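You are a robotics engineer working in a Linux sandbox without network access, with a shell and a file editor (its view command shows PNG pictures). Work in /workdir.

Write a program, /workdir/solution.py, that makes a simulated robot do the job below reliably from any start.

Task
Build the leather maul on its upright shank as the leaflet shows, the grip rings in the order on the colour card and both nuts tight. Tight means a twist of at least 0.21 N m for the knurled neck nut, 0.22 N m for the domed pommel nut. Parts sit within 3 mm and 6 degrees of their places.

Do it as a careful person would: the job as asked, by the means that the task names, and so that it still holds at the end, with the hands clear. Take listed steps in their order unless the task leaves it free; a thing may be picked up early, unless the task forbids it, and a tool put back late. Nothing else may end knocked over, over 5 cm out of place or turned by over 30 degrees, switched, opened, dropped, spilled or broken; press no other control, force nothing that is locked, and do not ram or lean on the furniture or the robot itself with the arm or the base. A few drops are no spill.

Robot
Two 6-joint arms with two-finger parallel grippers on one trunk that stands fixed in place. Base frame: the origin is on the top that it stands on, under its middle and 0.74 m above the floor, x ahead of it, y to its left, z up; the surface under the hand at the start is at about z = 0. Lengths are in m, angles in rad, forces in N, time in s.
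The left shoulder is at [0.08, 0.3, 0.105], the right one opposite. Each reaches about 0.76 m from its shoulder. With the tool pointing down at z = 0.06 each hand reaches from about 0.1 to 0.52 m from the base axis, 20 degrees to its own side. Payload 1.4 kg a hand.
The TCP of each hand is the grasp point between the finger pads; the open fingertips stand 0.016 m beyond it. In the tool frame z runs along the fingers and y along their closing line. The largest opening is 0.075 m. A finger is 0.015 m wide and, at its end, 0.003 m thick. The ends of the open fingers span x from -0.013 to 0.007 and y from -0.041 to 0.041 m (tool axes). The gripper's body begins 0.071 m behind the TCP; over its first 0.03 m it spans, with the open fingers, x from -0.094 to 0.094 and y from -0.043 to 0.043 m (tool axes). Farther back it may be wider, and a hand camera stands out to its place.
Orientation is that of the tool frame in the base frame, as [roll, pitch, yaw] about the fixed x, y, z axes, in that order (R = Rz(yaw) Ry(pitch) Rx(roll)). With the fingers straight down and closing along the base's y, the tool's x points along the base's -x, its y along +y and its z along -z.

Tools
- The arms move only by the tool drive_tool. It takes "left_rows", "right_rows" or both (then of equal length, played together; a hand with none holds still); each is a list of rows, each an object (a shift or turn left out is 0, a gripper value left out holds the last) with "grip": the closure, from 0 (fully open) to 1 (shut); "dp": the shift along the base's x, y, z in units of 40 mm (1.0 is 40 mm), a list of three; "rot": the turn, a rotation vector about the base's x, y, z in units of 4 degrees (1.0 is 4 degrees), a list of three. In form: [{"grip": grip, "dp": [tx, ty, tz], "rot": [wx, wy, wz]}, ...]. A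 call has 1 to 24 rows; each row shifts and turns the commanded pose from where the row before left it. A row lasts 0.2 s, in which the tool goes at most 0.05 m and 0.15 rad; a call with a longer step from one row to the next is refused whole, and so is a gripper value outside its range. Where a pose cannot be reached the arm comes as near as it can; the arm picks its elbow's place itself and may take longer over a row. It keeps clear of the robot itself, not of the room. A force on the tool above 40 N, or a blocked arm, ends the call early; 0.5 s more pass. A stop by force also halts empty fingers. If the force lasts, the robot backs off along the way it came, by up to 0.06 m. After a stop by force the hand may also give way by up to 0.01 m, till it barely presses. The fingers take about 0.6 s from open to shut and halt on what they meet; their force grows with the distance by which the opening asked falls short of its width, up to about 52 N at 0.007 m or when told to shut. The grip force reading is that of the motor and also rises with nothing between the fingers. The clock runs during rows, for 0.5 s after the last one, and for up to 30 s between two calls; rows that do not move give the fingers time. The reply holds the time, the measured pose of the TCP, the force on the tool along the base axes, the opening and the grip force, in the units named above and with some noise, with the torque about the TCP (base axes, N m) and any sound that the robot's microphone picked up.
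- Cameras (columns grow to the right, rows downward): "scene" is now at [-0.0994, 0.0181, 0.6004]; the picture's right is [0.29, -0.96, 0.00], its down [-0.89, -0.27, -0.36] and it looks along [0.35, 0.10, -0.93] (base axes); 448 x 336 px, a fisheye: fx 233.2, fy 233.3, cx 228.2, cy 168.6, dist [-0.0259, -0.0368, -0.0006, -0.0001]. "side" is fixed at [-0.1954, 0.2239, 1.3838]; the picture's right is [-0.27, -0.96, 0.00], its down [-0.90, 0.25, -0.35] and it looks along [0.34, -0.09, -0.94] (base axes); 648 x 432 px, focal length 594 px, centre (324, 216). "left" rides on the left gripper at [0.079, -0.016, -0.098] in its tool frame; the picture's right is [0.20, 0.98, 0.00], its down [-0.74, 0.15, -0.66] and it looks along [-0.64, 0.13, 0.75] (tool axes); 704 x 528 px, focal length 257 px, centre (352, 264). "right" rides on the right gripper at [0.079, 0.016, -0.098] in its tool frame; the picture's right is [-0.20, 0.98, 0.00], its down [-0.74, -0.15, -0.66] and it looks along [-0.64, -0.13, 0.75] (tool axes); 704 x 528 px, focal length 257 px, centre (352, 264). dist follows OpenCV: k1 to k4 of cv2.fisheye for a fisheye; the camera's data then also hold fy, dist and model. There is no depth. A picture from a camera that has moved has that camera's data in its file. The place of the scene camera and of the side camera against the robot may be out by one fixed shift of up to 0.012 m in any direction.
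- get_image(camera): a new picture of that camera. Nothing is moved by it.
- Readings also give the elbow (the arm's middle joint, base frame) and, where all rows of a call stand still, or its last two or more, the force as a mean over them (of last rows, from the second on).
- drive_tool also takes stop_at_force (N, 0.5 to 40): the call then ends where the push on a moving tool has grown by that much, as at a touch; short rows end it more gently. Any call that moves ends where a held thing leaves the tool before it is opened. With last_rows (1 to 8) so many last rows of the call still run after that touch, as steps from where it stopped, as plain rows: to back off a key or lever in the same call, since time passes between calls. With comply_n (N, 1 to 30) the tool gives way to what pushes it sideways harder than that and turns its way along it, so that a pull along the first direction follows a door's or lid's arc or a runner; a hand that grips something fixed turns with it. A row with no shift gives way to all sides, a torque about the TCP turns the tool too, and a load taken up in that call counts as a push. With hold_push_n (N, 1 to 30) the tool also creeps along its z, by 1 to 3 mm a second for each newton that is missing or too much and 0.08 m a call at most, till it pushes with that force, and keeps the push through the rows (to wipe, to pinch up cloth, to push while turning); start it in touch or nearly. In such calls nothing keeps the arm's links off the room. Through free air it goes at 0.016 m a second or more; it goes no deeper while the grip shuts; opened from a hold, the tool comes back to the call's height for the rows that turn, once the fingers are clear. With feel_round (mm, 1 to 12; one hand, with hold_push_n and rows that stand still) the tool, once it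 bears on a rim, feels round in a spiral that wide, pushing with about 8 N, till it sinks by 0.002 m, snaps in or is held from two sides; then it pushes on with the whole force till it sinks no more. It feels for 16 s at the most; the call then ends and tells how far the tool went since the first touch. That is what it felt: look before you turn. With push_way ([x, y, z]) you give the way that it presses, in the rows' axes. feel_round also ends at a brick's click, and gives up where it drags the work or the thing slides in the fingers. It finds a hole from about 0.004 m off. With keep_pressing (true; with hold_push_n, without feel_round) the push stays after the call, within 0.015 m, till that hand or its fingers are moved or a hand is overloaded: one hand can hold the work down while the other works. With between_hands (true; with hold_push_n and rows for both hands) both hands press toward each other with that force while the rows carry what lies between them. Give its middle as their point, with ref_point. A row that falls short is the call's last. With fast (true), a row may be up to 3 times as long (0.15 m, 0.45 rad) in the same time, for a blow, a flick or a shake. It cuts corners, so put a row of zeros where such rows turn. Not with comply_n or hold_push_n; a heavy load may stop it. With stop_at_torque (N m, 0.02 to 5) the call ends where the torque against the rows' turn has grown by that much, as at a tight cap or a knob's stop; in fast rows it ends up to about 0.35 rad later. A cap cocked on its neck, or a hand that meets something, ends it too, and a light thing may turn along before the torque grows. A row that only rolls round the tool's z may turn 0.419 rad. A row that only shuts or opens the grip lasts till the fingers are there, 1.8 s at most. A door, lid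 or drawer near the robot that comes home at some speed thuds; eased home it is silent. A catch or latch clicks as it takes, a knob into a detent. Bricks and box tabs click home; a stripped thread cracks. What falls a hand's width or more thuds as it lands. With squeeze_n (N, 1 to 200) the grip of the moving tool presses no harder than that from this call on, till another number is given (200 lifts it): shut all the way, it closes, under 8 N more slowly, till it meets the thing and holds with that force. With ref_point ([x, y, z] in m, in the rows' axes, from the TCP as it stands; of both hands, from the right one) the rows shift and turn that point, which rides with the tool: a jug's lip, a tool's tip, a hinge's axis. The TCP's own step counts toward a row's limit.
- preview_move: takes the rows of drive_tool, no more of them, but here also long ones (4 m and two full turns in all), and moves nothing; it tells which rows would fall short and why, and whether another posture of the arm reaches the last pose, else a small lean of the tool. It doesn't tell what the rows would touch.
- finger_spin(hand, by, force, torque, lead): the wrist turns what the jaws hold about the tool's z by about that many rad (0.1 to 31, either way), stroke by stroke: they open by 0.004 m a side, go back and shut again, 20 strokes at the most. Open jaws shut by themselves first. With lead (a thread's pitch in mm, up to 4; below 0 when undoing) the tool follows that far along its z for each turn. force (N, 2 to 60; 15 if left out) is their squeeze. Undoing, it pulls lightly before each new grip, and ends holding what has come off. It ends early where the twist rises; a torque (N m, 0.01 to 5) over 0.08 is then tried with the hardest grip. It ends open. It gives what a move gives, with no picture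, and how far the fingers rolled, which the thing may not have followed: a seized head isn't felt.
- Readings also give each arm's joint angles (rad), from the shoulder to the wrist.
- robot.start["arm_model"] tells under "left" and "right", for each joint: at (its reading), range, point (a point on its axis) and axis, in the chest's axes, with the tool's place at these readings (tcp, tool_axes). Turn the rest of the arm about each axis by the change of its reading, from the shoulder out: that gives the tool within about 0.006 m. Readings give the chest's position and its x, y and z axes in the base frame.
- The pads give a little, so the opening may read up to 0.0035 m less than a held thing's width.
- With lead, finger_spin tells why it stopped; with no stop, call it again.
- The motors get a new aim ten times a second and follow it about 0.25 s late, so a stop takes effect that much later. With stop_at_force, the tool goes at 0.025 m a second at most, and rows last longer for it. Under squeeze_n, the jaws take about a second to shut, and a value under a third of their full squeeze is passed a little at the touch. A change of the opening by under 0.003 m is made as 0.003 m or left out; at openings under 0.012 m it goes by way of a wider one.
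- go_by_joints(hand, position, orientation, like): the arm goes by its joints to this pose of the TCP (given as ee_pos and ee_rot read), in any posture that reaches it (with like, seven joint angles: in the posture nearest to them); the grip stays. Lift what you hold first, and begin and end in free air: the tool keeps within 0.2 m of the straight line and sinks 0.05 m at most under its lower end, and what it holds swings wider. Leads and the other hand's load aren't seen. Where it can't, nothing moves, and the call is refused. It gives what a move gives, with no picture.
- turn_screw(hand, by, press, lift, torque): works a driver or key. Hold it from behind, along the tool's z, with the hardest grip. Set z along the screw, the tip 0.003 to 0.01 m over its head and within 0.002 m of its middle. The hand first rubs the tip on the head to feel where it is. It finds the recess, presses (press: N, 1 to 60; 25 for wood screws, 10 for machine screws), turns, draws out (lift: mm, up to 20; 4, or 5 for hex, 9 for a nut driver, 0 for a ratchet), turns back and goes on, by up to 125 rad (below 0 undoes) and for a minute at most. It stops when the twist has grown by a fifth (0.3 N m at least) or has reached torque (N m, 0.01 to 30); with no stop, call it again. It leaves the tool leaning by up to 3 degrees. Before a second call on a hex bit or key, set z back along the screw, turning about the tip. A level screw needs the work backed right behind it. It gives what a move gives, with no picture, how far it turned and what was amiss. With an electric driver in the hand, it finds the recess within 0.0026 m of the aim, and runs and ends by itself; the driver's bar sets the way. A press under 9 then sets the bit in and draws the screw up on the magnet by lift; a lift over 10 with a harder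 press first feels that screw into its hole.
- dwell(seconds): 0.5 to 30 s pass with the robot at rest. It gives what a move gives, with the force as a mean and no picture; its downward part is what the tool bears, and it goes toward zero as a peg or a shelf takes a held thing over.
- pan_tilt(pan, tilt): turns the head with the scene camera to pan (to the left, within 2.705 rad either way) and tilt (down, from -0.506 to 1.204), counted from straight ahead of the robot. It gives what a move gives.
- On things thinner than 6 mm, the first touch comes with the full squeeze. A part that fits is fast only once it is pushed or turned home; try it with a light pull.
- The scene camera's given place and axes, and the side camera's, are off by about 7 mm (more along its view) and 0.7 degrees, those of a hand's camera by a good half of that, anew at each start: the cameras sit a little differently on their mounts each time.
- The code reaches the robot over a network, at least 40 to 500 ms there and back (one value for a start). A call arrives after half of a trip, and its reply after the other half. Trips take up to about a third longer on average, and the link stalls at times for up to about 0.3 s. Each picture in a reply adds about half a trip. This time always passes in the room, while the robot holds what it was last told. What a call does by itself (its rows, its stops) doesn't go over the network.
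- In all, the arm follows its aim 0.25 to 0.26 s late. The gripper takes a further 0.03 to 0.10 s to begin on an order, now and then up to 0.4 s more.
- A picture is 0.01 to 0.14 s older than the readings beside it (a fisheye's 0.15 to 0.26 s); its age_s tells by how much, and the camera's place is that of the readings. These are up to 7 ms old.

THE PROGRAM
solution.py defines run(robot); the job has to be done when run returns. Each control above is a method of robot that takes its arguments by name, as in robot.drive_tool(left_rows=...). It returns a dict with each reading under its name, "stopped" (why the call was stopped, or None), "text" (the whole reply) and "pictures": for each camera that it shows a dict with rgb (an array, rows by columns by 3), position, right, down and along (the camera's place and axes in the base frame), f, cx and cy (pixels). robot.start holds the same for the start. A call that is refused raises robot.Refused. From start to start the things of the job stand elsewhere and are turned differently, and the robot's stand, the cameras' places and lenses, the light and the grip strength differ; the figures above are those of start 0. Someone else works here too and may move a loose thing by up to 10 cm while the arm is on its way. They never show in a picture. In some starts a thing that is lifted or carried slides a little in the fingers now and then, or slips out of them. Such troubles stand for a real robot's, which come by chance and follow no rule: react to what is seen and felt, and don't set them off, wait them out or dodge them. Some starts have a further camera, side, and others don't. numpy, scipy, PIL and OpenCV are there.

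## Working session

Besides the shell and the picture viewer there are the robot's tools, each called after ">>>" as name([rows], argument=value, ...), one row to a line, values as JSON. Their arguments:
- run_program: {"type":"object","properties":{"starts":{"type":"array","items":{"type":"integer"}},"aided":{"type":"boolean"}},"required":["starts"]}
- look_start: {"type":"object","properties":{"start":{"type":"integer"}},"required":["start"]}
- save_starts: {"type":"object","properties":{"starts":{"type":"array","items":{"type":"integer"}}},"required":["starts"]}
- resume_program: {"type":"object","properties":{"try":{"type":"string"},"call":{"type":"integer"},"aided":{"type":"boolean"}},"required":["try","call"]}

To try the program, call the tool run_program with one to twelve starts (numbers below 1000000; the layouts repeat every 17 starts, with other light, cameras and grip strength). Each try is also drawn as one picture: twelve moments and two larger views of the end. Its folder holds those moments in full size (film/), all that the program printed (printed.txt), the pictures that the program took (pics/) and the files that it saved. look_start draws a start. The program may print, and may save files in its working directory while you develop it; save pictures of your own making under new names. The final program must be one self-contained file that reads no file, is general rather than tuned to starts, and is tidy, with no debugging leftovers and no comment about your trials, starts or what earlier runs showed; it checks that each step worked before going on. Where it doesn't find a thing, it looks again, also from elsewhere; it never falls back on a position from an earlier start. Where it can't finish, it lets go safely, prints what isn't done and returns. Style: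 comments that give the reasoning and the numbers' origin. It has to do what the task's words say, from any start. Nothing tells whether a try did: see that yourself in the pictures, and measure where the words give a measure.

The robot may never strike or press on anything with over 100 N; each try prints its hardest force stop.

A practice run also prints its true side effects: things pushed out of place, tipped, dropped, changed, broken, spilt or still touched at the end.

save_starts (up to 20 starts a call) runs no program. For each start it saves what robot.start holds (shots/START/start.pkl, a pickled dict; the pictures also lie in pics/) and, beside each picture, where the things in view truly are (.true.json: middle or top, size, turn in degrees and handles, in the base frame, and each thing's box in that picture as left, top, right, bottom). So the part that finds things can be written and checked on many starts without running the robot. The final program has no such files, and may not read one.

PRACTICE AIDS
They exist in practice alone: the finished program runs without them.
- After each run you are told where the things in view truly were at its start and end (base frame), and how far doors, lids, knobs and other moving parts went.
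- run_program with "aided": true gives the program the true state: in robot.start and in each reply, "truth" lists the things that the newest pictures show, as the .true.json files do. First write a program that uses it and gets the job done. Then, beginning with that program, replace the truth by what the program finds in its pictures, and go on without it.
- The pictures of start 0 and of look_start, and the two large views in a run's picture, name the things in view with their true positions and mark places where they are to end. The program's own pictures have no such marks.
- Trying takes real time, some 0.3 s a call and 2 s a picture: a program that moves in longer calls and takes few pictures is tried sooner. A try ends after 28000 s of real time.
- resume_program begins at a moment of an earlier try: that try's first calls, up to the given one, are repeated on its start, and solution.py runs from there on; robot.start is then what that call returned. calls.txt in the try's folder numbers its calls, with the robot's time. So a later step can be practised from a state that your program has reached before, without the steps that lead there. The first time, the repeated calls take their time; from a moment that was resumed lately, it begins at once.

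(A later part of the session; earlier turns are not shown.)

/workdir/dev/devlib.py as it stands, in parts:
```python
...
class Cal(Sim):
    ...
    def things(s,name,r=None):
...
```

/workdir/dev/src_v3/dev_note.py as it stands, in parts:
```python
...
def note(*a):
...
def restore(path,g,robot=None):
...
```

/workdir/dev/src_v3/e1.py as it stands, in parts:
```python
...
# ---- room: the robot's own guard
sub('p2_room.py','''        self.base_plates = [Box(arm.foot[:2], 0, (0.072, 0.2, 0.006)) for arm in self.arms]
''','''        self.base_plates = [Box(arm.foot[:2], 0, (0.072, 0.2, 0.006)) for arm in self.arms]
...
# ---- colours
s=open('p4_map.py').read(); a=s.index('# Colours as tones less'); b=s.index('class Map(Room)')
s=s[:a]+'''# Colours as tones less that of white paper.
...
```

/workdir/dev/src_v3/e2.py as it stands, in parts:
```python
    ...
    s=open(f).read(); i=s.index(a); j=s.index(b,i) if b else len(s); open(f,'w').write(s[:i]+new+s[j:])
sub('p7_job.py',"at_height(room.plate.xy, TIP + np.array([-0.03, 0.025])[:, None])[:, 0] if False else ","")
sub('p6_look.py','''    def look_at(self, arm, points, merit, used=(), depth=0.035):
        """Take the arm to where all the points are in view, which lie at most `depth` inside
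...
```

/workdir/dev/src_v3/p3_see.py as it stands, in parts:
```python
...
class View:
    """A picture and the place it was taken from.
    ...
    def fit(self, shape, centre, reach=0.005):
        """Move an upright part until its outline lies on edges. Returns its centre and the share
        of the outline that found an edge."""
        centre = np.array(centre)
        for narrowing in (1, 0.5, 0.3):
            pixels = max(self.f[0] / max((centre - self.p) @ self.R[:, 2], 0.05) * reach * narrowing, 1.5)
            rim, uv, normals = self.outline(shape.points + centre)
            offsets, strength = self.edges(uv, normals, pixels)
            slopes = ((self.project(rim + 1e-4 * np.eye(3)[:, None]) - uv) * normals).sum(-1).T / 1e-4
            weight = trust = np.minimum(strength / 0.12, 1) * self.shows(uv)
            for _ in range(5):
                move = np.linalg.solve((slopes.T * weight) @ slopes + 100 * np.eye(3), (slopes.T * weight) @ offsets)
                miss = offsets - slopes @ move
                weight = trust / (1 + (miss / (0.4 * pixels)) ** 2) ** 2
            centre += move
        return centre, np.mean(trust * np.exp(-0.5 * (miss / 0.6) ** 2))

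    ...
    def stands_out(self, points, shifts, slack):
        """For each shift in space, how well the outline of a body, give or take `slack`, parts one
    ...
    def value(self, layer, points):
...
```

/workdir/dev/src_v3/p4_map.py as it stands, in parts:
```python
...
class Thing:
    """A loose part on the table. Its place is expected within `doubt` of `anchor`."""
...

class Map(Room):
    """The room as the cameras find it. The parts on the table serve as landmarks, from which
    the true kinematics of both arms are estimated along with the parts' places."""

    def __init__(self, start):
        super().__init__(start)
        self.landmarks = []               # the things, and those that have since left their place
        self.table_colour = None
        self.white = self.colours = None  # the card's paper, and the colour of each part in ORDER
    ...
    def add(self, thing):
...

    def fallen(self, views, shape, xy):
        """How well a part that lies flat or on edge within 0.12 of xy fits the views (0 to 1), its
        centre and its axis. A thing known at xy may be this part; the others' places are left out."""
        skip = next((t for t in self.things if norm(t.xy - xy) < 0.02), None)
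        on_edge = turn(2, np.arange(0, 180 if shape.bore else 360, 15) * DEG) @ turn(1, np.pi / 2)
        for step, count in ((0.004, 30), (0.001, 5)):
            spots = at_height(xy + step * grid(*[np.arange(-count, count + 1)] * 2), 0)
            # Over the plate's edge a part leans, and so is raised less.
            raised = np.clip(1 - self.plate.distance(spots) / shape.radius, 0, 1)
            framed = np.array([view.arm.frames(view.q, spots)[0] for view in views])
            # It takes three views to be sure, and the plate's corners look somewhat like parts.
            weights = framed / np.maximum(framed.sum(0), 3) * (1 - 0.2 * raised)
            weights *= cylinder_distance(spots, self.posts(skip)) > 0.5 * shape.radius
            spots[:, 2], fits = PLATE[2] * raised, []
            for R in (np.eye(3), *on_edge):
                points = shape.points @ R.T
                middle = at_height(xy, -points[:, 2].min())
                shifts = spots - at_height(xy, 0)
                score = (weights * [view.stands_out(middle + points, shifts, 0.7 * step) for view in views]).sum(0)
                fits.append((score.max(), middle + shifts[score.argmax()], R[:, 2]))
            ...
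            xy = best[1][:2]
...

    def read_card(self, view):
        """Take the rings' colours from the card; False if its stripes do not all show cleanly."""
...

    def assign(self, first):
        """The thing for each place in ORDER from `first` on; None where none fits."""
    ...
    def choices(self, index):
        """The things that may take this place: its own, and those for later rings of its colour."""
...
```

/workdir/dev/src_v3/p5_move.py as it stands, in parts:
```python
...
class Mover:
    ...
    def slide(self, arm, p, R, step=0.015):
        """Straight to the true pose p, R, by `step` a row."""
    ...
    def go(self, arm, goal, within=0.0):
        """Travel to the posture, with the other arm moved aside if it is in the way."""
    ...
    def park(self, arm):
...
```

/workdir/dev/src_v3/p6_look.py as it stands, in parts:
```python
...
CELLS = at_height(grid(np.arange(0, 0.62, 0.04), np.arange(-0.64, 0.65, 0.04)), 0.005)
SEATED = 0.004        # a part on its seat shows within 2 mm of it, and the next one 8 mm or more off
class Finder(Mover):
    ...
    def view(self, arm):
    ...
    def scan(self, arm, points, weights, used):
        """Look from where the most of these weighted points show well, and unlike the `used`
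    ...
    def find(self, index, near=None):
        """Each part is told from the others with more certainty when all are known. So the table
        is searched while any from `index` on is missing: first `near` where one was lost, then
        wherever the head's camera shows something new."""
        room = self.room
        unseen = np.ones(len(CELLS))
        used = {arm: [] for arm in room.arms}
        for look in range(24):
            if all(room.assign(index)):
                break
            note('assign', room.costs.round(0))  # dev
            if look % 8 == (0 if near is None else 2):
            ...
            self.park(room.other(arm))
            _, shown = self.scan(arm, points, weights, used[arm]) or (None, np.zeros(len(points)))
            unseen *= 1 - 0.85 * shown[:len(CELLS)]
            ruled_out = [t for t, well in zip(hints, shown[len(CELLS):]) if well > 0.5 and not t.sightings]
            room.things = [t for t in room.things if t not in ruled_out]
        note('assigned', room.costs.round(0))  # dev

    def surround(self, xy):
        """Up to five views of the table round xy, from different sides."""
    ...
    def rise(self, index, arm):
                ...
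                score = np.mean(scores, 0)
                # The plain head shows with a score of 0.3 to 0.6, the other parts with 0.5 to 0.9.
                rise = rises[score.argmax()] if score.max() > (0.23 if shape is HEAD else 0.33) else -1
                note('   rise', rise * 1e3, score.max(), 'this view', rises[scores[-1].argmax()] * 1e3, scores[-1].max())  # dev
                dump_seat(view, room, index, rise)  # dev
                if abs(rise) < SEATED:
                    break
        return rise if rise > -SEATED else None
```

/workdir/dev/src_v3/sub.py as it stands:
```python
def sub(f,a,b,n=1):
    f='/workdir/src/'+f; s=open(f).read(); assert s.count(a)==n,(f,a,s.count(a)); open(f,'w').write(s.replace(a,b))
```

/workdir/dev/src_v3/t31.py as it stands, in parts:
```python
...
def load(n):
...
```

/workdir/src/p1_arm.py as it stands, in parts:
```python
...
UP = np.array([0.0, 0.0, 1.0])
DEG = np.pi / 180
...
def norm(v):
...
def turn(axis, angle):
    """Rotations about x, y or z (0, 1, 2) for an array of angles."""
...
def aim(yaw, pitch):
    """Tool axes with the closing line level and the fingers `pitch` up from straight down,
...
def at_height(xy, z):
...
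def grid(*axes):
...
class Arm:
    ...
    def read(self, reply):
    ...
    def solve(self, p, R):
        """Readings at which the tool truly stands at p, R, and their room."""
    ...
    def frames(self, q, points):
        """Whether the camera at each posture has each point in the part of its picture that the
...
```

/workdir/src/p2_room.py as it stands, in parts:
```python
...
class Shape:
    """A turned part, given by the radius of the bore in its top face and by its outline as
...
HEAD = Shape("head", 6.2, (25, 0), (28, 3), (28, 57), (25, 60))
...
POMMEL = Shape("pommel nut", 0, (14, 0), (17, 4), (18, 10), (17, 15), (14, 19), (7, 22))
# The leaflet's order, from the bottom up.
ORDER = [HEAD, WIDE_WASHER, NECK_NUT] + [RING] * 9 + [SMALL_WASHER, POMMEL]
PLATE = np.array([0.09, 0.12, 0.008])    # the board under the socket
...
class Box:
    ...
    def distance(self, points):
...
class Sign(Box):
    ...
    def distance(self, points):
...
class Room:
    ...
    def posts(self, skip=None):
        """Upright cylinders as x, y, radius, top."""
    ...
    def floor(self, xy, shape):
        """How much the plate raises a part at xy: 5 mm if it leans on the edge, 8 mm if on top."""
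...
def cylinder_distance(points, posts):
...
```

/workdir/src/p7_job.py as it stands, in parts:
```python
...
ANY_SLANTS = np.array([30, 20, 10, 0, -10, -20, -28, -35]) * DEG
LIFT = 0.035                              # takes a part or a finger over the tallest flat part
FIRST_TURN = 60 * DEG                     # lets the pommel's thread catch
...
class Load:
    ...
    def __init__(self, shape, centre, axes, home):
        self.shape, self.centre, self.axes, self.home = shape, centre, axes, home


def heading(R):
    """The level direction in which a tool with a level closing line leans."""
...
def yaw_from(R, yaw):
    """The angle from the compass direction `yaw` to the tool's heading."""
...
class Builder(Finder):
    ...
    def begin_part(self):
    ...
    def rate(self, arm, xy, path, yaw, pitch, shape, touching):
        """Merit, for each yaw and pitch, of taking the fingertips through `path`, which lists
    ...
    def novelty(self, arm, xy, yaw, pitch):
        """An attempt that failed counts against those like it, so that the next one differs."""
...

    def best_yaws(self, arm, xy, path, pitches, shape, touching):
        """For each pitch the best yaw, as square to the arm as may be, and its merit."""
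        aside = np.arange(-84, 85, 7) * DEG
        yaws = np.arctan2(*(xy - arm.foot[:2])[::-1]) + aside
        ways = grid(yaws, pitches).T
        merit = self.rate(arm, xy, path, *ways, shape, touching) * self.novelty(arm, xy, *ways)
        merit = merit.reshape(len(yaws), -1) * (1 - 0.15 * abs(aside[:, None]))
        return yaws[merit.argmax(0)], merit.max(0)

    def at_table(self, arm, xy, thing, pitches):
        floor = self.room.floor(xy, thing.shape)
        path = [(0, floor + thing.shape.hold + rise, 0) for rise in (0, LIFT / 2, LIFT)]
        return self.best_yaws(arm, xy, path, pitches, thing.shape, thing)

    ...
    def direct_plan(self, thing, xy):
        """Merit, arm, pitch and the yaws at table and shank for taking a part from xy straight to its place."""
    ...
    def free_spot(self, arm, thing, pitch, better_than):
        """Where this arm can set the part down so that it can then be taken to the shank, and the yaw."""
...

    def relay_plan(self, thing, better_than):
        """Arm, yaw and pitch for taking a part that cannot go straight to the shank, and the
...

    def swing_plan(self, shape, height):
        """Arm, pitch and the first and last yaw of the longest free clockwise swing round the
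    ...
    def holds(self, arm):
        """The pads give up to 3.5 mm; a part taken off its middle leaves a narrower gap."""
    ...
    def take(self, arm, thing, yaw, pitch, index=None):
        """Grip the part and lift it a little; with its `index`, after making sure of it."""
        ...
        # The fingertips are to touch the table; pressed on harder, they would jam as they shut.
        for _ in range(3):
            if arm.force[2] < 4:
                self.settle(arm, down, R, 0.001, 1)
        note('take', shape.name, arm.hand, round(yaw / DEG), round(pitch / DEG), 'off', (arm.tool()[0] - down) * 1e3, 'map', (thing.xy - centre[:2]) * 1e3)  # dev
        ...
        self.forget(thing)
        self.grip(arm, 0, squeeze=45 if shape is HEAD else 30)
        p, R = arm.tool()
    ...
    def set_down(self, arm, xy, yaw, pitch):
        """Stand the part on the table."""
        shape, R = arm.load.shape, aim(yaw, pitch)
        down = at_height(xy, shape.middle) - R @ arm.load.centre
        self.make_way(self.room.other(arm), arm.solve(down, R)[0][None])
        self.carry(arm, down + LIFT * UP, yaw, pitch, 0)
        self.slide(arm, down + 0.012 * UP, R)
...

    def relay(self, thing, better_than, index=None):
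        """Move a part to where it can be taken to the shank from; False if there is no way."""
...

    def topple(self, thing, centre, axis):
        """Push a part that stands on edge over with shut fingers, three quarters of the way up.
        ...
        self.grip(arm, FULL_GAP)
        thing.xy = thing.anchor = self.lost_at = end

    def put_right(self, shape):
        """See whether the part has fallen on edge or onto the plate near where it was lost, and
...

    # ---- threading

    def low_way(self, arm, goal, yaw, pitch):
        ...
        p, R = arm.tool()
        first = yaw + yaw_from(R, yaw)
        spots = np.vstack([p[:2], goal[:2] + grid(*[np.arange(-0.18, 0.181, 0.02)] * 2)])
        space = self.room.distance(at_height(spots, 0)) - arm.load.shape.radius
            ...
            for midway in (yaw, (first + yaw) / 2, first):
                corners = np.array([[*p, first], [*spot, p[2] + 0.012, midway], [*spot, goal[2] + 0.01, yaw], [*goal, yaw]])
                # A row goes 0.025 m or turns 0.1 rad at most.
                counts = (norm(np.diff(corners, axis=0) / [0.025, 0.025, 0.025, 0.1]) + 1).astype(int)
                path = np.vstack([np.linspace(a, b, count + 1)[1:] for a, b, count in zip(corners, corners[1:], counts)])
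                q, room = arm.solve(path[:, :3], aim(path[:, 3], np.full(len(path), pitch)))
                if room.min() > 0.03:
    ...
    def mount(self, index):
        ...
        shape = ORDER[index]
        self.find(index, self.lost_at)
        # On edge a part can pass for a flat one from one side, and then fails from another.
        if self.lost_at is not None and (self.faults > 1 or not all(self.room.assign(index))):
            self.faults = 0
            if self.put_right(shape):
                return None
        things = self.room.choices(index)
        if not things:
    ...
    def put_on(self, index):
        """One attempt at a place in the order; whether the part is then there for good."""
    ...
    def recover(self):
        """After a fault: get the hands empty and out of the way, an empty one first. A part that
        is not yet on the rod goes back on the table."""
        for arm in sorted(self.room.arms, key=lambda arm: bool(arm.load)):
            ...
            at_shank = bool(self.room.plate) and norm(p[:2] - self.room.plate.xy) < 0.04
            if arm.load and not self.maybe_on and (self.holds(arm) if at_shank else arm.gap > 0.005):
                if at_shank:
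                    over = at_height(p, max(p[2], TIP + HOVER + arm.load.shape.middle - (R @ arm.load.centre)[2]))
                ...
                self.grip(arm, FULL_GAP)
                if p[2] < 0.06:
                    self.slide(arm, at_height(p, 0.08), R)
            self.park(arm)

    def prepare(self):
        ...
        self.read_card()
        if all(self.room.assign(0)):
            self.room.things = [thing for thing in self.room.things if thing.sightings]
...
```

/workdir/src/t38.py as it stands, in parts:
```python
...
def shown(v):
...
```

View /workdir/view/a.png

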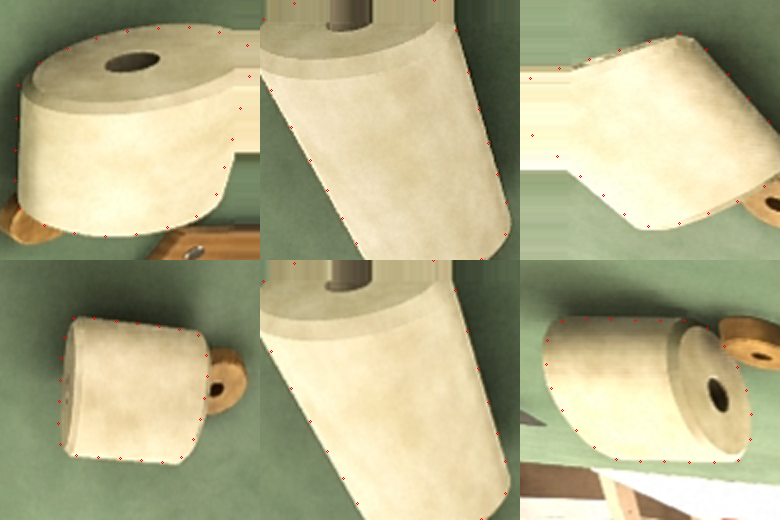

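```bash
cd /workdir/src; cat > fix9.py <<'E'
from sub import sub
sub('p2_room.py','''# The leaflet's order''','''# On its side the head has to be pinched at the height of its axis.
LYING_HEAD = Shape("head", 6.2, *HEAD.profile * 1000)
LYING_HEAD.hold = 0.022
# The leaflet's order''')
sub('p4_map.py','''class Map(Room):''','''# A fine net over the table, at a height that lies inside any part, flat or on edge.
NET = at_height(grid(0.004 * np.arange(155), 0.004 * np.arange(-160, 160)), 0.007).reshape(155, 320, 3)


class Map(Room):''')
s=open('p4_map.py').read()
a=s.index('    def fallen(self'); z=s.index('    def read_card')
s=s[:a]+'''    def bare(self, view):
        """How much each point of the NET shows as table; -1 where the view does not tell."""
        framed, rays = view.arm.frames(view.q, NET.reshape(-1, 3))
        return np.where((framed & (norm(rays) < 0.5)).reshape(NET.shape[:2]), view.value(view.table, NET), -1)

    def stray(self, bares, shape):
        """Where something of this size and not on the map lies, or None: a spot that none of two or
        more views shows as table, with table all round it. Fallen parts score 0.7, blemishes 0.4."""
        bare = np.max(bares, 0).clip(0)
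        covered = (1 - bare) * (np.sum(np.array(bares) >= 0, 0) > 1)
        circle = abs(norm(NET[:41, :41] - NET[20, 20]) - shape.bulk - 0.008) < 0.004
        around = cv2.filter2D(bare, -1, circle / circle.sum(), borderType=cv2.BORDER_CONSTANT)
        score = cv2.GaussianBlur(covered, (0, 0), shape.radius / 0.012) * around ** 2 * (self.distance(NET) > 0.008)
        note('stray', score.max(), NET.reshape(-1, 3)[score.argmax(), :2])  # dev
        return NET.reshape(-1, 3)[score.argmax(), :2] if score.max() > 0.5 else None

    def fallen(self, views, shape, xy, reach):
        """How well a part that lies flat or on edge within reach of xy fits the views (0 to 1), its
        centre and its axis. A thing known at xy may be this part; the others' places are left out."""
        skip = next((t for t in self.things if norm(t.xy - xy) < 0.02), None)
        on_edge = turn(2, np.arange(0, 180 if shape.bore else 360, 15) * DEG) @ turn(1, np.pi / 2)
        for step, count in ((0.004, round(reach / 0.004)), (0.001, 5)):
            spots = at_height(xy + step * grid(*[np.arange(-count, count + 1)] * 2), 0)
            # Over the plate's edge a part leans, and so is raised less.
            raised = np.clip(1 - self.plate.distance(spots) / shape.radius, 0, 1)
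            framed = np.array([view.arm.frames(view.q, spots)[0] for view in views])
            # It takes three views to be sure, and the plate's corners look somewhat like parts.
            weights = framed / np.maximum(framed.sum(0), 3) * (1 - 0.2 * raised)
            weights *= cylinder_distance(spots, self.posts(skip)) > 0.5 * shape.radius
            spots[:, 2], fits = PLATE[2] * raised, []
            for R in (np.eye(3), *on_edge):
                points = shape.points @ R.T
                middle = at_height(xy, -points[:, 2].min())
                shifts = spots - at_height(xy, 0)
                score = (weights * [view.stands_out(middle + points, shifts, 0.7 * step) for view in views]).sum(0)
                fits.append((score.max(), middle + shifts[score.argmax()], R[:, 2]))
            best = max(fits, key=lambda fit: fit[0])
            xy = best[1][:2]
        return best

    def missing(self, first):
        """The shapes from `first` on in ORDER for which no thing is known."""
        return [shape for shape, thing in zip(ORDER[first:], self.assign(first)) if not thing]

'''+s[z:]
open('p4_map.py','w').write(s)

sub('p6_look.py','''        wherever the head's camera shows something new."""
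        room = self.room
        unseen = np.ones(len(CELLS))
        used = {arm: [] for arm in room.arms}
        for look in range(24):
            if all(room.assign(index)):
                break
''','''        wherever the head's camera shows something new. If that ends without it, the result is
        the place of anything unknown that has shown."""
        room = self.room
        unseen, bares = np.ones(len(CELLS)), []
        used = {arm: [] for arm in room.arms}
        for look in range(24):
            if not room.missing(index):
                note('assigned', room.costs.round(0))  # dev
                return None
''')
sub('p6_look.py','''            _, shown = self.scan(arm, points, weights, used[arm]) or (None, np.zeros(len(points)))
''','''            picture, shown = self.scan(arm, points, weights, used[arm]) or (None, np.zeros(len(points)))
            bares += [room.bare(View(picture, arm, room.table_colour))] if picture else []
''')
sub('p6_look.py','''        note('assigned', room.costs.round(0))  # dev

    def surround''','''        room.things = [t for t in room.things if t.sightings]
        return room.stray(bares, room.missing(index)[0]) if bares and room.missing(index) else None

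    def surround''')
sub('p6_look.py','''                # The plain head shows with a score of 0.3 to 0.6, the other parts with 0.5 to 0.9.
                rise = rises[score.argmax()] if score.max() > (0.23 if shape is HEAD else 0.33) else -1
''','''                # The plain head shows with a score of 0.3 to 0.6, the other parts with 0.5 to 0.9,
                # and the background of the bare rod with up to 0.4 in a single view.
                rise = rises[score.argmax()] if score.max() > (0.23 if arm and shape is HEAD else 0.33) else -1
''')
sub('p6_look.py','''                if abs(rise) < SEATED:
                    break''','''                if abs(rise) < SEATED and (arm or len(scores) > 2):
                    break''')

sub('p7_job.py','''LIFT = 0.035 ''','''TIPPING_SLANTS = np.array([-35, -25, -15, 30, 40, 50]) * DEG
LIFT = 0.035 ''')
sub('p7_job.py','''    def best_yaws(self, arm, xy, path, pitches, shape, touching):
        """For each pitch the best yaw, as square to the arm as may be, and its merit."""
        aside = np.arange(-84, 85, 7) * DEG
        yaws = np.arctan2(*(xy - arm.foot[:2])[::-1]) + aside
        ways = grid(yaws, pitches).T
        merit = self.rate(arm, xy, path, *ways, shape, touching) * self.novelty(arm, xy, *ways)
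''','''    def best_yaws(self, arm, xy, path, pitches, shape, touching, axis=None):
        """For each pitch the best yaw and its merit: as square to the arm as may be, and within
        12 degrees of a level `axis`."""
        aside = np.arange(-84, 85, 7) * DEG
        yaws = np.arctan2(*(xy - arm.foot[:2])[::-1]) + aside
        ways = grid(yaws, pitches).T
        merit = self.rate(arm, xy, path, *ways, shape, touching) * self.novelty(arm, xy, *ways)
        if axis is not None:
            merit *= abs(turn(2, ways[0])[..., 1] @ axis) < np.sin(12 * DEG)
''')
sub('p7_job.py','''    def at_table(self, arm, xy, thing, pitches):''','''    def at_table(self, arm, xy, thing, pitches, axis=None):''')
sub('p7_job.py','''        return self.best_yaws(arm, xy, path, pitches, thing.shape, thing)''','''        return self.best_yaws(arm, xy, path, pitches, thing.shape, thing, axis)''')
s=open('p7_job.py').read()
a=s.index('    def relay_plan(self'); z=s.index('    def swing_plan')
s=s[:a]+'''    def relay_plan(self, thing, better_than, axis=None):
        """Arm, yaw and pitch for taking a part that cannot go straight to the shank, and the place,
        yaw and pitch for setting it down where it can; or None. If the head lies along a level
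        `axis`, the hand tips it by 65 degrees or more: leaning by under 40, it falls on its base."""
        pitches, plans = ANY_SLANTS if axis is None else TIPPING_SLANTS, []
        for arm in self.room.arms:
            yaws, merits = self.at_table(arm, thing.xy, thing, pitches, axis)
            plans += [(merit, arm, yaw, pitch) for merit, yaw, pitch in zip(merits, yaws, pitches) if merit > 0]
        for _, arm, yaw, pitch in sorted(plans, key=lambda plan: -plan[0])[:6]:
            later = pitch if axis is None else pitches[-1 if pitch < 0 else 0]
            spot = self.free_spot(arm, thing, later, better_than)
            if spot:
                return arm, (yaw, pitch), (*spot, later)
        return None

'''+s[z:]
a=s.index('    def relay(self'); z=s.index('    def topple')
s=s[:a]+'''    def relay(self, thing, better_than, index=None, axis=None):
        """Move a part to where it can be taken to the shank from; False if there is no way."""
        plan = self.relay_plan(thing, better_than, axis)
        if plan:
            arm, here, there = plan
            note('relay', thing.xy, there[0], np.array([*here, *there[1:]]) / DEG)  # dev
            self.take(arm, thing, *here, index)
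            self.set_down(arm, *there)
        return bool(plan)

'''+s[z:]
a=s.index('    def put_right(self'); z=s.index('    # ---- threading')
s=s[:a]+'''    def put_right(self, index, stray):
        """See whether a part has fallen on edge or onto the plate, at the `stray` place or else near
        where it was lost, and if so get it flat onto free table."""
        room = self.room
        shape = (room.missing(index) or [ORDER[index]])[0]
        # Where nothing is known to lie, it takes a score beyond the 0.2 that the plate's corners reach.
        near, reach, enough = (self.lost_at, 0.12, 0.25) if stray is None else (stray, 0.04, 0.08)
        views = self.surround(near)
        score, centre, axis = room.fallen(views, shape, near, reach) if views else (0, UP, UP)
        note('fallen', len(views), score, centre, axis)  # dev
        flat, thing = axis[2] > 0.5, Thing(centre[:2], shape, 0.04)
        known = any(t and norm(t.xy - thing.xy) < 0.02 for t in room.assign(index))
        if score < enough or flat and known and not room.floor(thing.xy, shape):
            return False
        room.things = [t for t in room.things if norm(t.xy - thing.xy) > 0.02]
        room.add(thing)
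        if flat:
            return self.relay(thing, 0.1)
        if shape is HEAD:
            thing.shape = LYING_HEAD
            # Failing that, setting it down elsewhere gives it another direction.
            return self.relay(thing, 0, axis=axis) or self.topple(thing, centre, axis)
        return self.topple(thing, centre, axis)

'''+s[z:]
open('p7_job.py','w').write(s)
sub('p7_job.py','''        thing.xy = thing.anchor = self.lost_at = end
''','''        thing.xy = thing.anchor = self.lost_at = end
        return True
''')
sub('p7_job.py','squeeze=45 if shape is HEAD else 30','squeeze=45 if shape in (HEAD, LYING_HEAD) else 30')
sub('p7_job.py','''        first = yaw + yaw_from(R, yaw)
''','''        first, slant = yaw + yaw_from(R, yaw), np.arctan2(R[:, 2] @ heading(R), -R[2, 2])
''')
sub('p7_job.py','''                corners = np.array([[*p, first], [*spot, p[2] + 0.012, midway], [*spot, goal[2] + 0.01, yaw], [*goal, yaw]])
''','''                corners = np.array([[*p, first, slant], [*spot, p[2] + 0.012, midway, pitch],
                                    [*spot, goal[2] + 0.01, yaw, pitch], [*goal, yaw, pitch]])
''')
sub('p7_job.py','/ [0.025, 0.025, 0.025, 0.1])','/ [0.025, 0.025, 0.025, 0.1, 0.1])')
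sub('p7_job.py','aim(path[:, 3], np.full(len(path), pitch))','aim(*path[:, 3:].T)')
sub('p7_job.py','''        self.find(index, self.lost_at)
        # On edge a part can pass for a flat one from one side, and then fails from another.
        if self.lost_at is not None and (self.faults > 1 or not all(self.room.assign(index))):
            self.faults = 0
            if self.put_right(shape):
                return None
''','''        stray = self.find(index, self.lost_at)
        # On edge a part can pass for a flat one from one side, and then fails from another.
        if stray is not None or self.lost_at is not None and (self.faults > 1 or self.room.missing(index)):
            self.faults = 0
            if self.put_right(index, stray):
                return None
''')
sub('p7_job.py','''                if p[2] < 0.06:
                    self.slide(arm, at_height(p, 0.08), R)
''','''                higher = at_height([p] * 4, [0.08, 0.07, 0.06, 0.05])
                for over in higher[arm.solve(higher, R)[1] > 0][:int(p[2] < 0.05)]:
                    self.slide(arm, over, R)
''')
sub('p7_job.py','if all(self.room.assign(0)):','if not self.room.missing(0):')
E
python3 fix9.py; cat t31.py; cat resume.py
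```

```text
import sys,glob,pickle,json,time
from p7_job import *
np.set_printoptions(precision=1,suppress=True,linewidth=200)
SH={'maul head':HEAD,'wide brass washer':WIDE_WASHER,'leather grip ring':RING,'small brass washer':SMALL_WASHER,'knurled neck nut':NECK_NUT,'domed pommel nut':POMMEL}
sys.path.insert(0,'/workdir/dev'); import stats
class Rb: pass
def load(n):
    r=Rb(); r.start=pickle.load(open(f'/workdir/shots/{n}/start.pkl','rb')); b=Builder(r); room=b.room; room.doubt=0; T=stats.truth(n); T=list(T.values()) if isinstance(T,dict) else T
    for t in T:
        xy=np.array(t['centre'][:2])
        if t['name'] in SH: room.add(Thing(xy,SH[t['name']],.001))
        elif 'shank' in t['name']: room.plate=Box(xy,0,PLATE)
        elif 'card' in t['name']: room.card=Sign(xy,(t['yaw']+90)*DEG,CARD_SIZE)
        elif 'leaflet' in t['name']: room.leaflet=Sign(xy,(t['yaw']+90)*DEG,LEAFLET_SIZE)
    if not room.plate:
        v=View(r.start['pictures']['scene']); p,s=best_pose([v],plate_template(PLATE,.008),grid(np.arange(.2,.45,.008),np.arange(-.3,.31,.008),np.arange(-90,90,15)*DEG)); room.plate=Box(p[:2],p[2],PLATE)
    return b
if __name__=='__main__':
  P=np.arange(50,-61,-10)*DEG; print(P/DEG)
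  for n in (0,2,5,9,11,12,16):
    b=load(n); room=b.room; room.built=.14
    for t in list(room.things):
        if t.shape is HEAD: continue
        keep=room.things; room.things=[x for x in keep if x.shape is not HEAD]
        if b.direct_plan(t.xy,t.shape,t)[0]<.15:
            for arm in room.arms:
                yaws=np.arctan2(*(t.xy-arm.foot[:2])[::-1])+np.arange(-180,180,6)*DEG
                m=b.rate(arm,t.xy,[(0,.003+r,0) for r in (0,.03,.06)],*grid(yaws,P).T,t.shape,t).reshape(len(yaws),-1)
                m2=b.rate(arm,t.xy,[(0,.003+r,0) for r in (0,.03)],*grid(yaws,P).T,t.shape,t).reshape(len(yaws),-1)
                if m2.max()>-.5: print(n,t.shape.name[:4],'%.2f %.2f'%tuple(t.xy),arm.hand[0],m.max(0),(np.arange(-180,180,6))[m.argmax(0)],'low',m2.max(0))
        room.things=keep
b=restore('029_start36/ck_788.pkl'); room=b.room
for a in room.arms: a.read(robot.start)
b.begin_part()
def place(index,off):
    t=room.choices(index)[0]; m,arm,pitch,yaw,here=b.direct_plan(t,t.xy)
    if m<.15: b.relay(t,.1,index); b.find(index,b.lost_at); return place(index,off)
    b.take(arm,t,yaw,pitch,index); xy=room.plate.xy+off
    fake=Thing(xy,t.shape,.01); room.things.append(fake); y,m=b.at_table(arm,xy,fake,[pitch]); room.things.pop(); note('place',m,arm.hand)
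    R=aim(y[0],pitch); down=at_height(xy,.012+t.shape.middle)-R@arm.load.centre
    b.carry(arm,down+LIFT*UP,y[0],pitch,0); b.settle(arm,down,R,.002,3); b.grip(arm,opening(t.shape)); arm.load=None; b.slide(arm,down+.05*UP,R); b.lost_at=xy+[.03,.03]; b.faults=1
    b.park(arm)
def loop(n):
  for attempt in range(8):
    try:
        if attempt: b.recover()
        if b.put_on(n): break
    except Trouble as t:
        b.faults+=1; note('TROUBLE',t); print(t)
  b.begin_part()
place(11,np.array([-.01,.068])); loop(11)
place(12,np.array([-.022,-.046])); loop(12)
```

```bash
cd /workdir/src; export OMP_NUM_THREADS=1; cat > t40.py <<'E'
from t31 import *
import dev_note; dev_note.QUIET[0]=True
np.set_printoptions(precision=2)
rng=np.random.default_rng(0); ok=n=0; fails=[]
for L in map(int,sys.argv[1:]):
    b=load(L); room=b.room; h=[t for t in room.things if t.shape is HEAD][0]; room.things.remove(h)
    k=0
    while k<8:
        xy=h.xy+rng.uniform(0,1)*(room.plate.xy-h.xy)+rng.normal(0,.07,2)
        if room.distance(at_height(xy,0)[None])[0]<.032 or xy[0]<.05: continue
        k+=1; a=rng.uniform(0,np.pi); t=Thing(xy,LYING_HEAD,.01); room.things.append(t)
        p=b.relay_plan(t,0,np.array([np.cos(a),np.sin(a),0])); room.things.pop(); n+=1; ok+=bool(p)
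        if p: print(L,xy,round(a/DEG),p[0].hand,np.array(p[1])/DEG,p[2][0],np.array(p[2][1:])/DEG) if k<3 else 0
        else: fails.append((L,xy,round(a/DEG)))
print(ok,n,fails)
E
(python3 t40.py 0 1 2 3 4 5 6 7 8 > /tmp/a.txt 2>&1 &) ; python3 t40.py 9 10 11 12 13 14 15 16 > /tmp/b.txt 2>&1; sleep 10; cat /tmp/a.txt /tmp/b.txt | cut -c1-900
```

```text
0 [0.39 0.  ] 168 left [-7.44 30.  ] [ 0.16 -0.04] [ 10.4 -35. ]
0 [ 0.3 -0.1] 6 right [11.27 30.  ] [ 0.32 -0.12] [-49.33 -35.  ]
1 [ 0.09 -0.01] 166 right [161.08  40.  ] [ 0.14 -0.04] [-11.1 -35. ]
1 [ 0.08 -0.01] 168 right [156.91  40.  ] [ 0.14 -0.04] [-11.1 -35. ]
2 [0.26 0.03] 121 left [-53.73  40.  ] [0.24 0.06] [-137.13  -35.  ]
2 [0.26 0.29] 85 left [ 74.57 -25.  ] [0.24 0.32] [48.34 50.  ]
3 [0.37 0.16] 144 left [-25.13  30.  ] [0.36 0.16] [ 58.98 -35.  ]
3 [0.32 0.23] 152 left [-21.36  30.  ] [0.32 0.24] [-96.99 -35.  ]
4 [0.18 0.11] 142 left [-30.35  30.  ] [0.18 0.1 ] [ 10.91 -35.  ]
4 [0.17 0.21] 2 left [ -5.97 -15.  ] [0.18 0.18] [-94.07  50.  ]
5 [0.23 0.11] 177 left [-13.28  30.  ] [0.24 0.1 ] [-132.03  -35.  ]
5 [0.25 0.11] 104 left [-65.27  30.  ] [0.26 0.14] [-122.67  -35.  ]
6 [0.21 0.13] 158 left [-13.24  30.  ] [0.2  0.14] [ 35.19 -35.  ]
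6 [ 0.32 -0.1 ] 162 left [-28.57  30.  ] [0.2  0.06] [ 24.26 -35.  ]
7 [0.42 0.13] 120 left [-53.73  30.  ] [0.4  0.16] [ 61.63 -35.  ]
7 [0.48 0.05] 132 left [-37.56  30.  ] [0.4  0.16] [ 61.63 -35.  ]
8 [0.34 0.06] 72 right [65.95 30.  ] [0.22 0.02] [147.43 -35.  ]
8 [0.3  0.15] 104 left [-66.35  30.  ] [0.3  0.16] [-114.23  -35.  ]
69 72 [(0, array([0.38, 0.06]), 179), (0, array([0.38, 0.07]), 160), (7, array([0.42, 0.01]), 15)]
9 [ 0.35 -0.14] 109 left [-63.68  30.  ] [0.22 0.02] [-144.22  -35.  ]
9 [ 0.35 -0.18] 6 right [16.05 30.  ] [ 0.36 -0.18] [-62.2 -35. ]
10 [0.38 0.29] 167 left [-2.54 30.  ] [0.38 0.28] [-87.56 -35.  ]
10 [0.48 0.31] 62 left [71.59 30.  ] [0.42 0.32] [ 87.2 -35. ]
11 [0.19 0.16] 57 right [67.43 30.  ] [0.14 0.06] [ -6.53 -35.  ]
11 [0.26 0.14] 120 left [-53.05  30.  ] [0.26 0.14] [-122.66  -35.  ]
12 [0.34 0.17] 11 left [ 2.83 30.  ] [0.34 0.16] [ 57.38 -35.  ]
12 [0.31 0.37] 114 left [-68.4  30. ] [0.36 0.34] [ 91.54 -35.  ]
13 [ 0.14 -0.07] 91 left [-77.97  30.  ] [ 0.14 -0.06] [  6.53 -35.  ]
13 [ 0.24 -0.2 ] 155 left [-35.6  30. ] [ 0.16 -0.06] [  9.52 -35.  ]
14 [0.31 0.57] 142 left [-29.41  30.  ] [0.36 0.34] [ 91.6 -35. ]
14 [0.23 0.42] 2 left [ -6.86 -15.  ] [0.22 0.26] [-63.04  50.  ]
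15 [0.33 0.13] 29 right [36.54 30.  ] [ 0.14 -0.1 ] [-15.8 -35. ]
15 [0.32 0.11] 71 left [-98.6  30. ] [0.3  0.14] [-117.69  -35.  ]
16 [0.16 0.01] 109 left [-70.29  30.  ] [0.16 0.02] [ 13.67 -35.  ]
16 [0.25 0.03] 147 left [-40.32  30.  ] [0.22 0.02] [-144.23  -35.  ]
64 64 []
```

```bash
cd /workdir/src; export OMP_NUM_THREADS=1; cat > fix10.py <<'E'
from sub import sub
sub('p7_job.py','''            yaws, merits = self.at_table(arm, thing.xy, thing, pitches, axis)
            plans''','''            yaws, merits = self.at_table(arm, thing.xy, thing, pitches, axis)
            merits *= 1 if axis is None else abs(pitches - pitches.mean())
            plans''')
sub('p7_job.py','''            # Failing that, setting it down elsewhere gives it another direction.
''','''            # Where no hand can tip it, a push may, and at least gives it another place.
''')
E
python3 fix10.py; cat > resume.py <<'E'
b=restore('031_start60/ck_48.pkl'); room=b.room
for a in room.arms: a.read(robot.start)
b.begin_part()
def lay(off):
    t=room.choices(0)[0]; m,arm,pitch,yaw,here=b.direct_plan(t,t.xy)
    b.take(arm,t,yaw,pitch,0); fake=Thing(np.array(off),LYING_HEAD,.01); room.things.append(fake)
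    xy,y=b.free_spot(arm,fake,-35*DEG,0); room.things.pop(); note('lay',xy,y/DEG,arm.hand)
    b.set_down(arm,xy,y,-35*DEG); room.things.pop(); b.lost_at=xy+[.1,.1]; b.faults=1; b.park(arm)
def loop(n):
  for attempt in range(8):
    try:
        if attempt: b.recover()
        if b.put_on(n): break
    except Trouble as t:
        b.faults+=1; note('TROUBLE',t); print(t)
  b.begin_part()
lay([.23,-.17]); loop(0)
E
cat build.py; python3 build.py dev
```

```text
"""python3 build.py [dev]: concatenate the sections into solution.py"""
import sys,glob,os
os.chdir('/workdir/src'); dev=len(sys.argv)>1
out=open('p0_head.txt').read() if os.path.exists('p0_head.txt') else ''
for f in sorted(glob.glob('p[1-9]_*.py')):
    L=[l for l in open(f).read().split('\n') if not l.endswith('# build') and (dev or not l.endswith('# dev'))]
    out+='\n'.join(L).rstrip('\n')+'\n'
if dev:
    out=out.replace('from dev_note import','import sys; sys.path.insert(0,"/workdir/src")\nfrom dev_note import',1)+'\nimport dev_note\nrun=dev_note.logged(run,globals())\n'
    out=out.replace('print(f"Trying again','note("TROUBLE",trouble); print(f"Trying again').replace('print(f"Stopped','note("STOPPED",trouble); print(f"Stopped')
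else:
    while '\n\n\n\n' in out: out=out.replace('\n\n\n\n','\n\n\n')
open('/workdir/solution.py','w').write(out); compile(out,'s','exec'); print(len(out.split('\n')),'lines')
2172 lines
```

>>> resume_program(try="031_start60", call=48, aided=true)

```text
start 60: the program ran to its end; ended at 627 s after 247 calls; force stops 0; side effects: none; picture: runs/032_start60/film.png
truly, at the start (base frame, m): maul head middle [0.387, -0.168, 0.03], turned -8.0 degrees; wide brass washer middle [0.226, 0.26, 0.004], turned -120.0 degrees; leather grip ring middle [0.448, -0.382, 0.005], turned 78.0 degrees; leather grip ring middle [0.446, 0.135, 0.005], turned 10.0 degrees; leather grip ring middle [0.407, 0.017, 0.005], turned 156.0 degrees; leather grip ring middle [0.41, -0.065, 0.005], turned -147.0 degrees; leather grip ring middle [0.368, 0.195, 0.005], turned 118.0 degrees; leather grip ring middle [0.456, -0.247, 0.005], turned 153.0 degrees; leather grip ring middle [0.135, 0.007, 0.005], turned 22.0 degrees; leather grip ring middle [0.27, -0.125, 0.005], turned 166.0 degrees; leather grip ring middle [0.235, 0.171, 0.005], turned 148.0 degrees; small brass washer middle [0.294, 0.119, 0.004], turned 20.0 degrees; knurled neck nut middle [0.368, -0.295, 0.007], turned 108.0 degrees; domed pommel nut middle [0.143, -0.079, 0.011], turned -36.0 degrees; colour card middle [0.482, 0.279, 0.068], turned -102.0 degrees; leaflet middle [0.599, -0.24, 0.133], turned -90.0 degrees
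truly, at the end (base frame, m): maul head middle [0.329, 0.01, 0.05], turned 85.0 degrees; wide brass washer middle [0.226, 0.26, 0.004], turned -120.0 degrees; leather grip ring middle [0.448, -0.382, 0.005], turned 78.0 degrees; leather grip ring middle [0.446, 0.135, 0.005], turned 10.0 degrees; leather grip ring middle [0.407, 0.017, 0.005], turned 156.0 degrees; leather grip ring middle [0.41, -0.065, 0.005], turned -147.0 degrees; leather grip ring middle [0.368, 0.195, 0.005], turned 118.0 degrees; leather grip ring middle [0.456, -0.247, 0.005], turned 153.0 degrees; leather grip ring middle [0.135, 0.007, 0.005], turned 22.0 degrees; leather grip ring middle [0.27, -0.125, 0.005], turned 166.0 degrees; leather grip ring middle [0.235, 0.171, 0.005], turned 148.0 degrees; small brass washer middle [0.294, 0.119, 0.004], turned 20.0 degrees; knurled neck nut middle [0.368, -0.295, 0.007], turned 108.0 degrees; domed pommel nut middle [0.143, -0.079, 0.011], turned -36.0 degrees; maul shank middle [0.33, 0.01, 0.11], turned -90.0 degrees; colour card middle [0.482, 0.279, 0.068], turned -102.0 degrees
the head is no longer where it was
end [627.1, 295] 63 197
```

```bash
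cd /workdir/runs; grep -v "assign \|scan \|rod \|checkpoint" 032_start60/notes.txt | cut -c1-170 | head -40; cd ../src; cat > tr.py <<'E'
import sys,pickle
log=pickle.load(open(f'/workdir/runs/{sys.argv[1]}/log.pkl','rb')); last=None
for i,(n,kw,r) in enumerate(log):
    T=r.get('truth') or []
    h=[(t['centre'],t.get('tilt')) for t in (T.values() if isinstance(T,dict) else T) if sys.argv[2] in t['name']]
    if h and h!=last: print(i,h); last=h
E
python3 tr.py 032_start60 head | cut -c1-100 | head -30
```

```text
[117s #58] take head right 22 55 off [ 0.05 -0.33 -0.99] map [ 0.18 -0.02]
[120s #60] gap 54.7
[120s #60] lay [ 0.22 -0.2 ] -52.011 right
[120s #60] carry [21, 1, 1] 0.038
[263s #124] assigned [ 4.  1.  5.  3.  0.  5. 14.  5.  5.  3.  1.  5.  1.  0.]
[263s #124] plan 0 head [ 0.22 -0.19] 0.963 left
[268s #127] TROUBLE the head is no longer where it was
[492s #222] stray 0.866 [ 0.21 -0.2 ]
[513s #233] fallen 5 0.409 [ 0.22 -0.2   0.03] [-0.71  0.71  0.  ]
[513s #233] relay [ 0.22 -0.2 ] [ 0.22 -0.02] [ -44.04   40.   -147.42  -35.  ]
[536s #243] take head left -44 40 off [ 0.05  0.36 -1.78] map [0. 0.]
[539s #245] gap 55.6
[539s #245] carry [24, 1, 2] 0.021
[569s #259] assigned [0. 1. 2. 2. 0. 6. 4. 5. 3. 1. 1. 5. 1. 0.]
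[569s #259] plan 0 head [ 0.22 -0.02] 1.0 left
[589s #268] take head left -64 55 off [-0.65 -0.11 -0.4 ] map [ 0.09 -0.06]
[592s #270] gap 55.2
[592s #270] carry [4, 8, 5] 0.041
[603s #278]    part [2.25 4.  ] 0.0 0.657
[603s #278] align [0.58 1.31 0.  ]
[608s #283] aimed [0.61 0.44 4.95]
[608s #284]    TRUE along,side,up [0.   0.02 5.  ] tilt 180 model up 4.936
[611s #285] sunk 11.828 [ -1.05   0.5  -11.83] [ 0.1 -1.1 -0.7]
[624s #292] let down 188.766 189.0 [ 0.8 -0.3 -0.7]
[625s #293] let go 0
[627s #295]    rise 0.0 0.336 this view 0.0 0.336
0 [([0.387, -0.168, 0.03], 0)]
12 [([0.382, -0.17, 0.061], 2)]
13 [([0.23, -0.204, 0.08], 83)]
14 [([0.22, -0.205, 0.07], 87)]
15 [([0.221, -0.205, 0.06], 87)]
16 [([0.219, -0.204, 0.037], 87)]
17 [([0.218, -0.202, 0.028], 88)]
18 [([0.22, -0.2, 0.028], 90)]
196 [([0.22, -0.202, 0.028], 90)]
197 [([0.218, -0.197, 0.058], 91)]
198 [([0.217, 0.013, 0.068], 161)]
199 [([0.217, 0.014, 0.068], 161)]
200 [([0.218, 0.019, 0.072], 164)]
201 [([0.22, -0.02, 0.064], 164)]
202 [([0.218, -0.021, 0.039], 165)]
203 [([0.22, -0.02, 0.035], 166)]
204 [([0.216, -0.022, 0.03], 180)]
221 [([0.215, -0.022, 0.03], 180)]
222 [([0.21, -0.014, 0.055], 177)]
223 [([0.23, -0.009, 0.069], 179)]
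224 [([0.231, -0.015, 0.262], 179)]
225 [([0.229, -0.012, 0.259], 180)]
226 [([0.326, 0.012, 0.251], 179)]
228 [([0.329, 0.008, 0.252], 180)]
231 [([0.331, 0.008, 0.25], 180)]
232 [([0.33, 0.01, 0.243], 179)]
233 [([0.33, 0.01, 0.248], 180)]
235 [([0.33, 0.01, 0.246], 180)]
237 [([0.329, 0.011, 0.23], 180)]
238 [([0.329, 0.01, 0.199], 180)]
```

```bash
cd /workdir/src; export OMP_NUM_THREADS=1; cat > fix11.py <<'E'
from sub import sub
sub('p7_job.py','''        self.shape, self.centre, self.axes, self.home = shape, centre, axes, home
''','''        self.shape, self.centre, self.axes, self.home = shape, centre, axes, home
        self.tries = 0                    # at putting it back
''')
sub('p7_job.py','''        is not yet on the rod goes back on the table."""''','''        is not yet on the rod goes back on the table; if that fails three times, it is let go."""''')
sub('p7_job.py','''            if arm.load and not self.maybe_on and (self.holds(arm) if at_shank else arm.gap > 0.005):
''','''            held = arm.load and not self.maybe_on and (self.holds(arm) if at_shank else arm.gap > 0.005)
            if held and arm.load.tries < 3:
                arm.load.tries += 1
''')
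sub('p7_job.py','''        down = at_height(xy, shape.middle) - R @ arm.load.centre
''','''        down = at_height(xy, shape.middle) - R @ arm.load.centre
        self.tried.append((arm, xy, R))
''')
sub('p7_job.py','''    for _ in range(3):
        try:
            return builder''','''    for _ in range(5):
        try:
            return builder''')
E
python3 fix11.py; python3 build.py
```

```text
2134 lines
```

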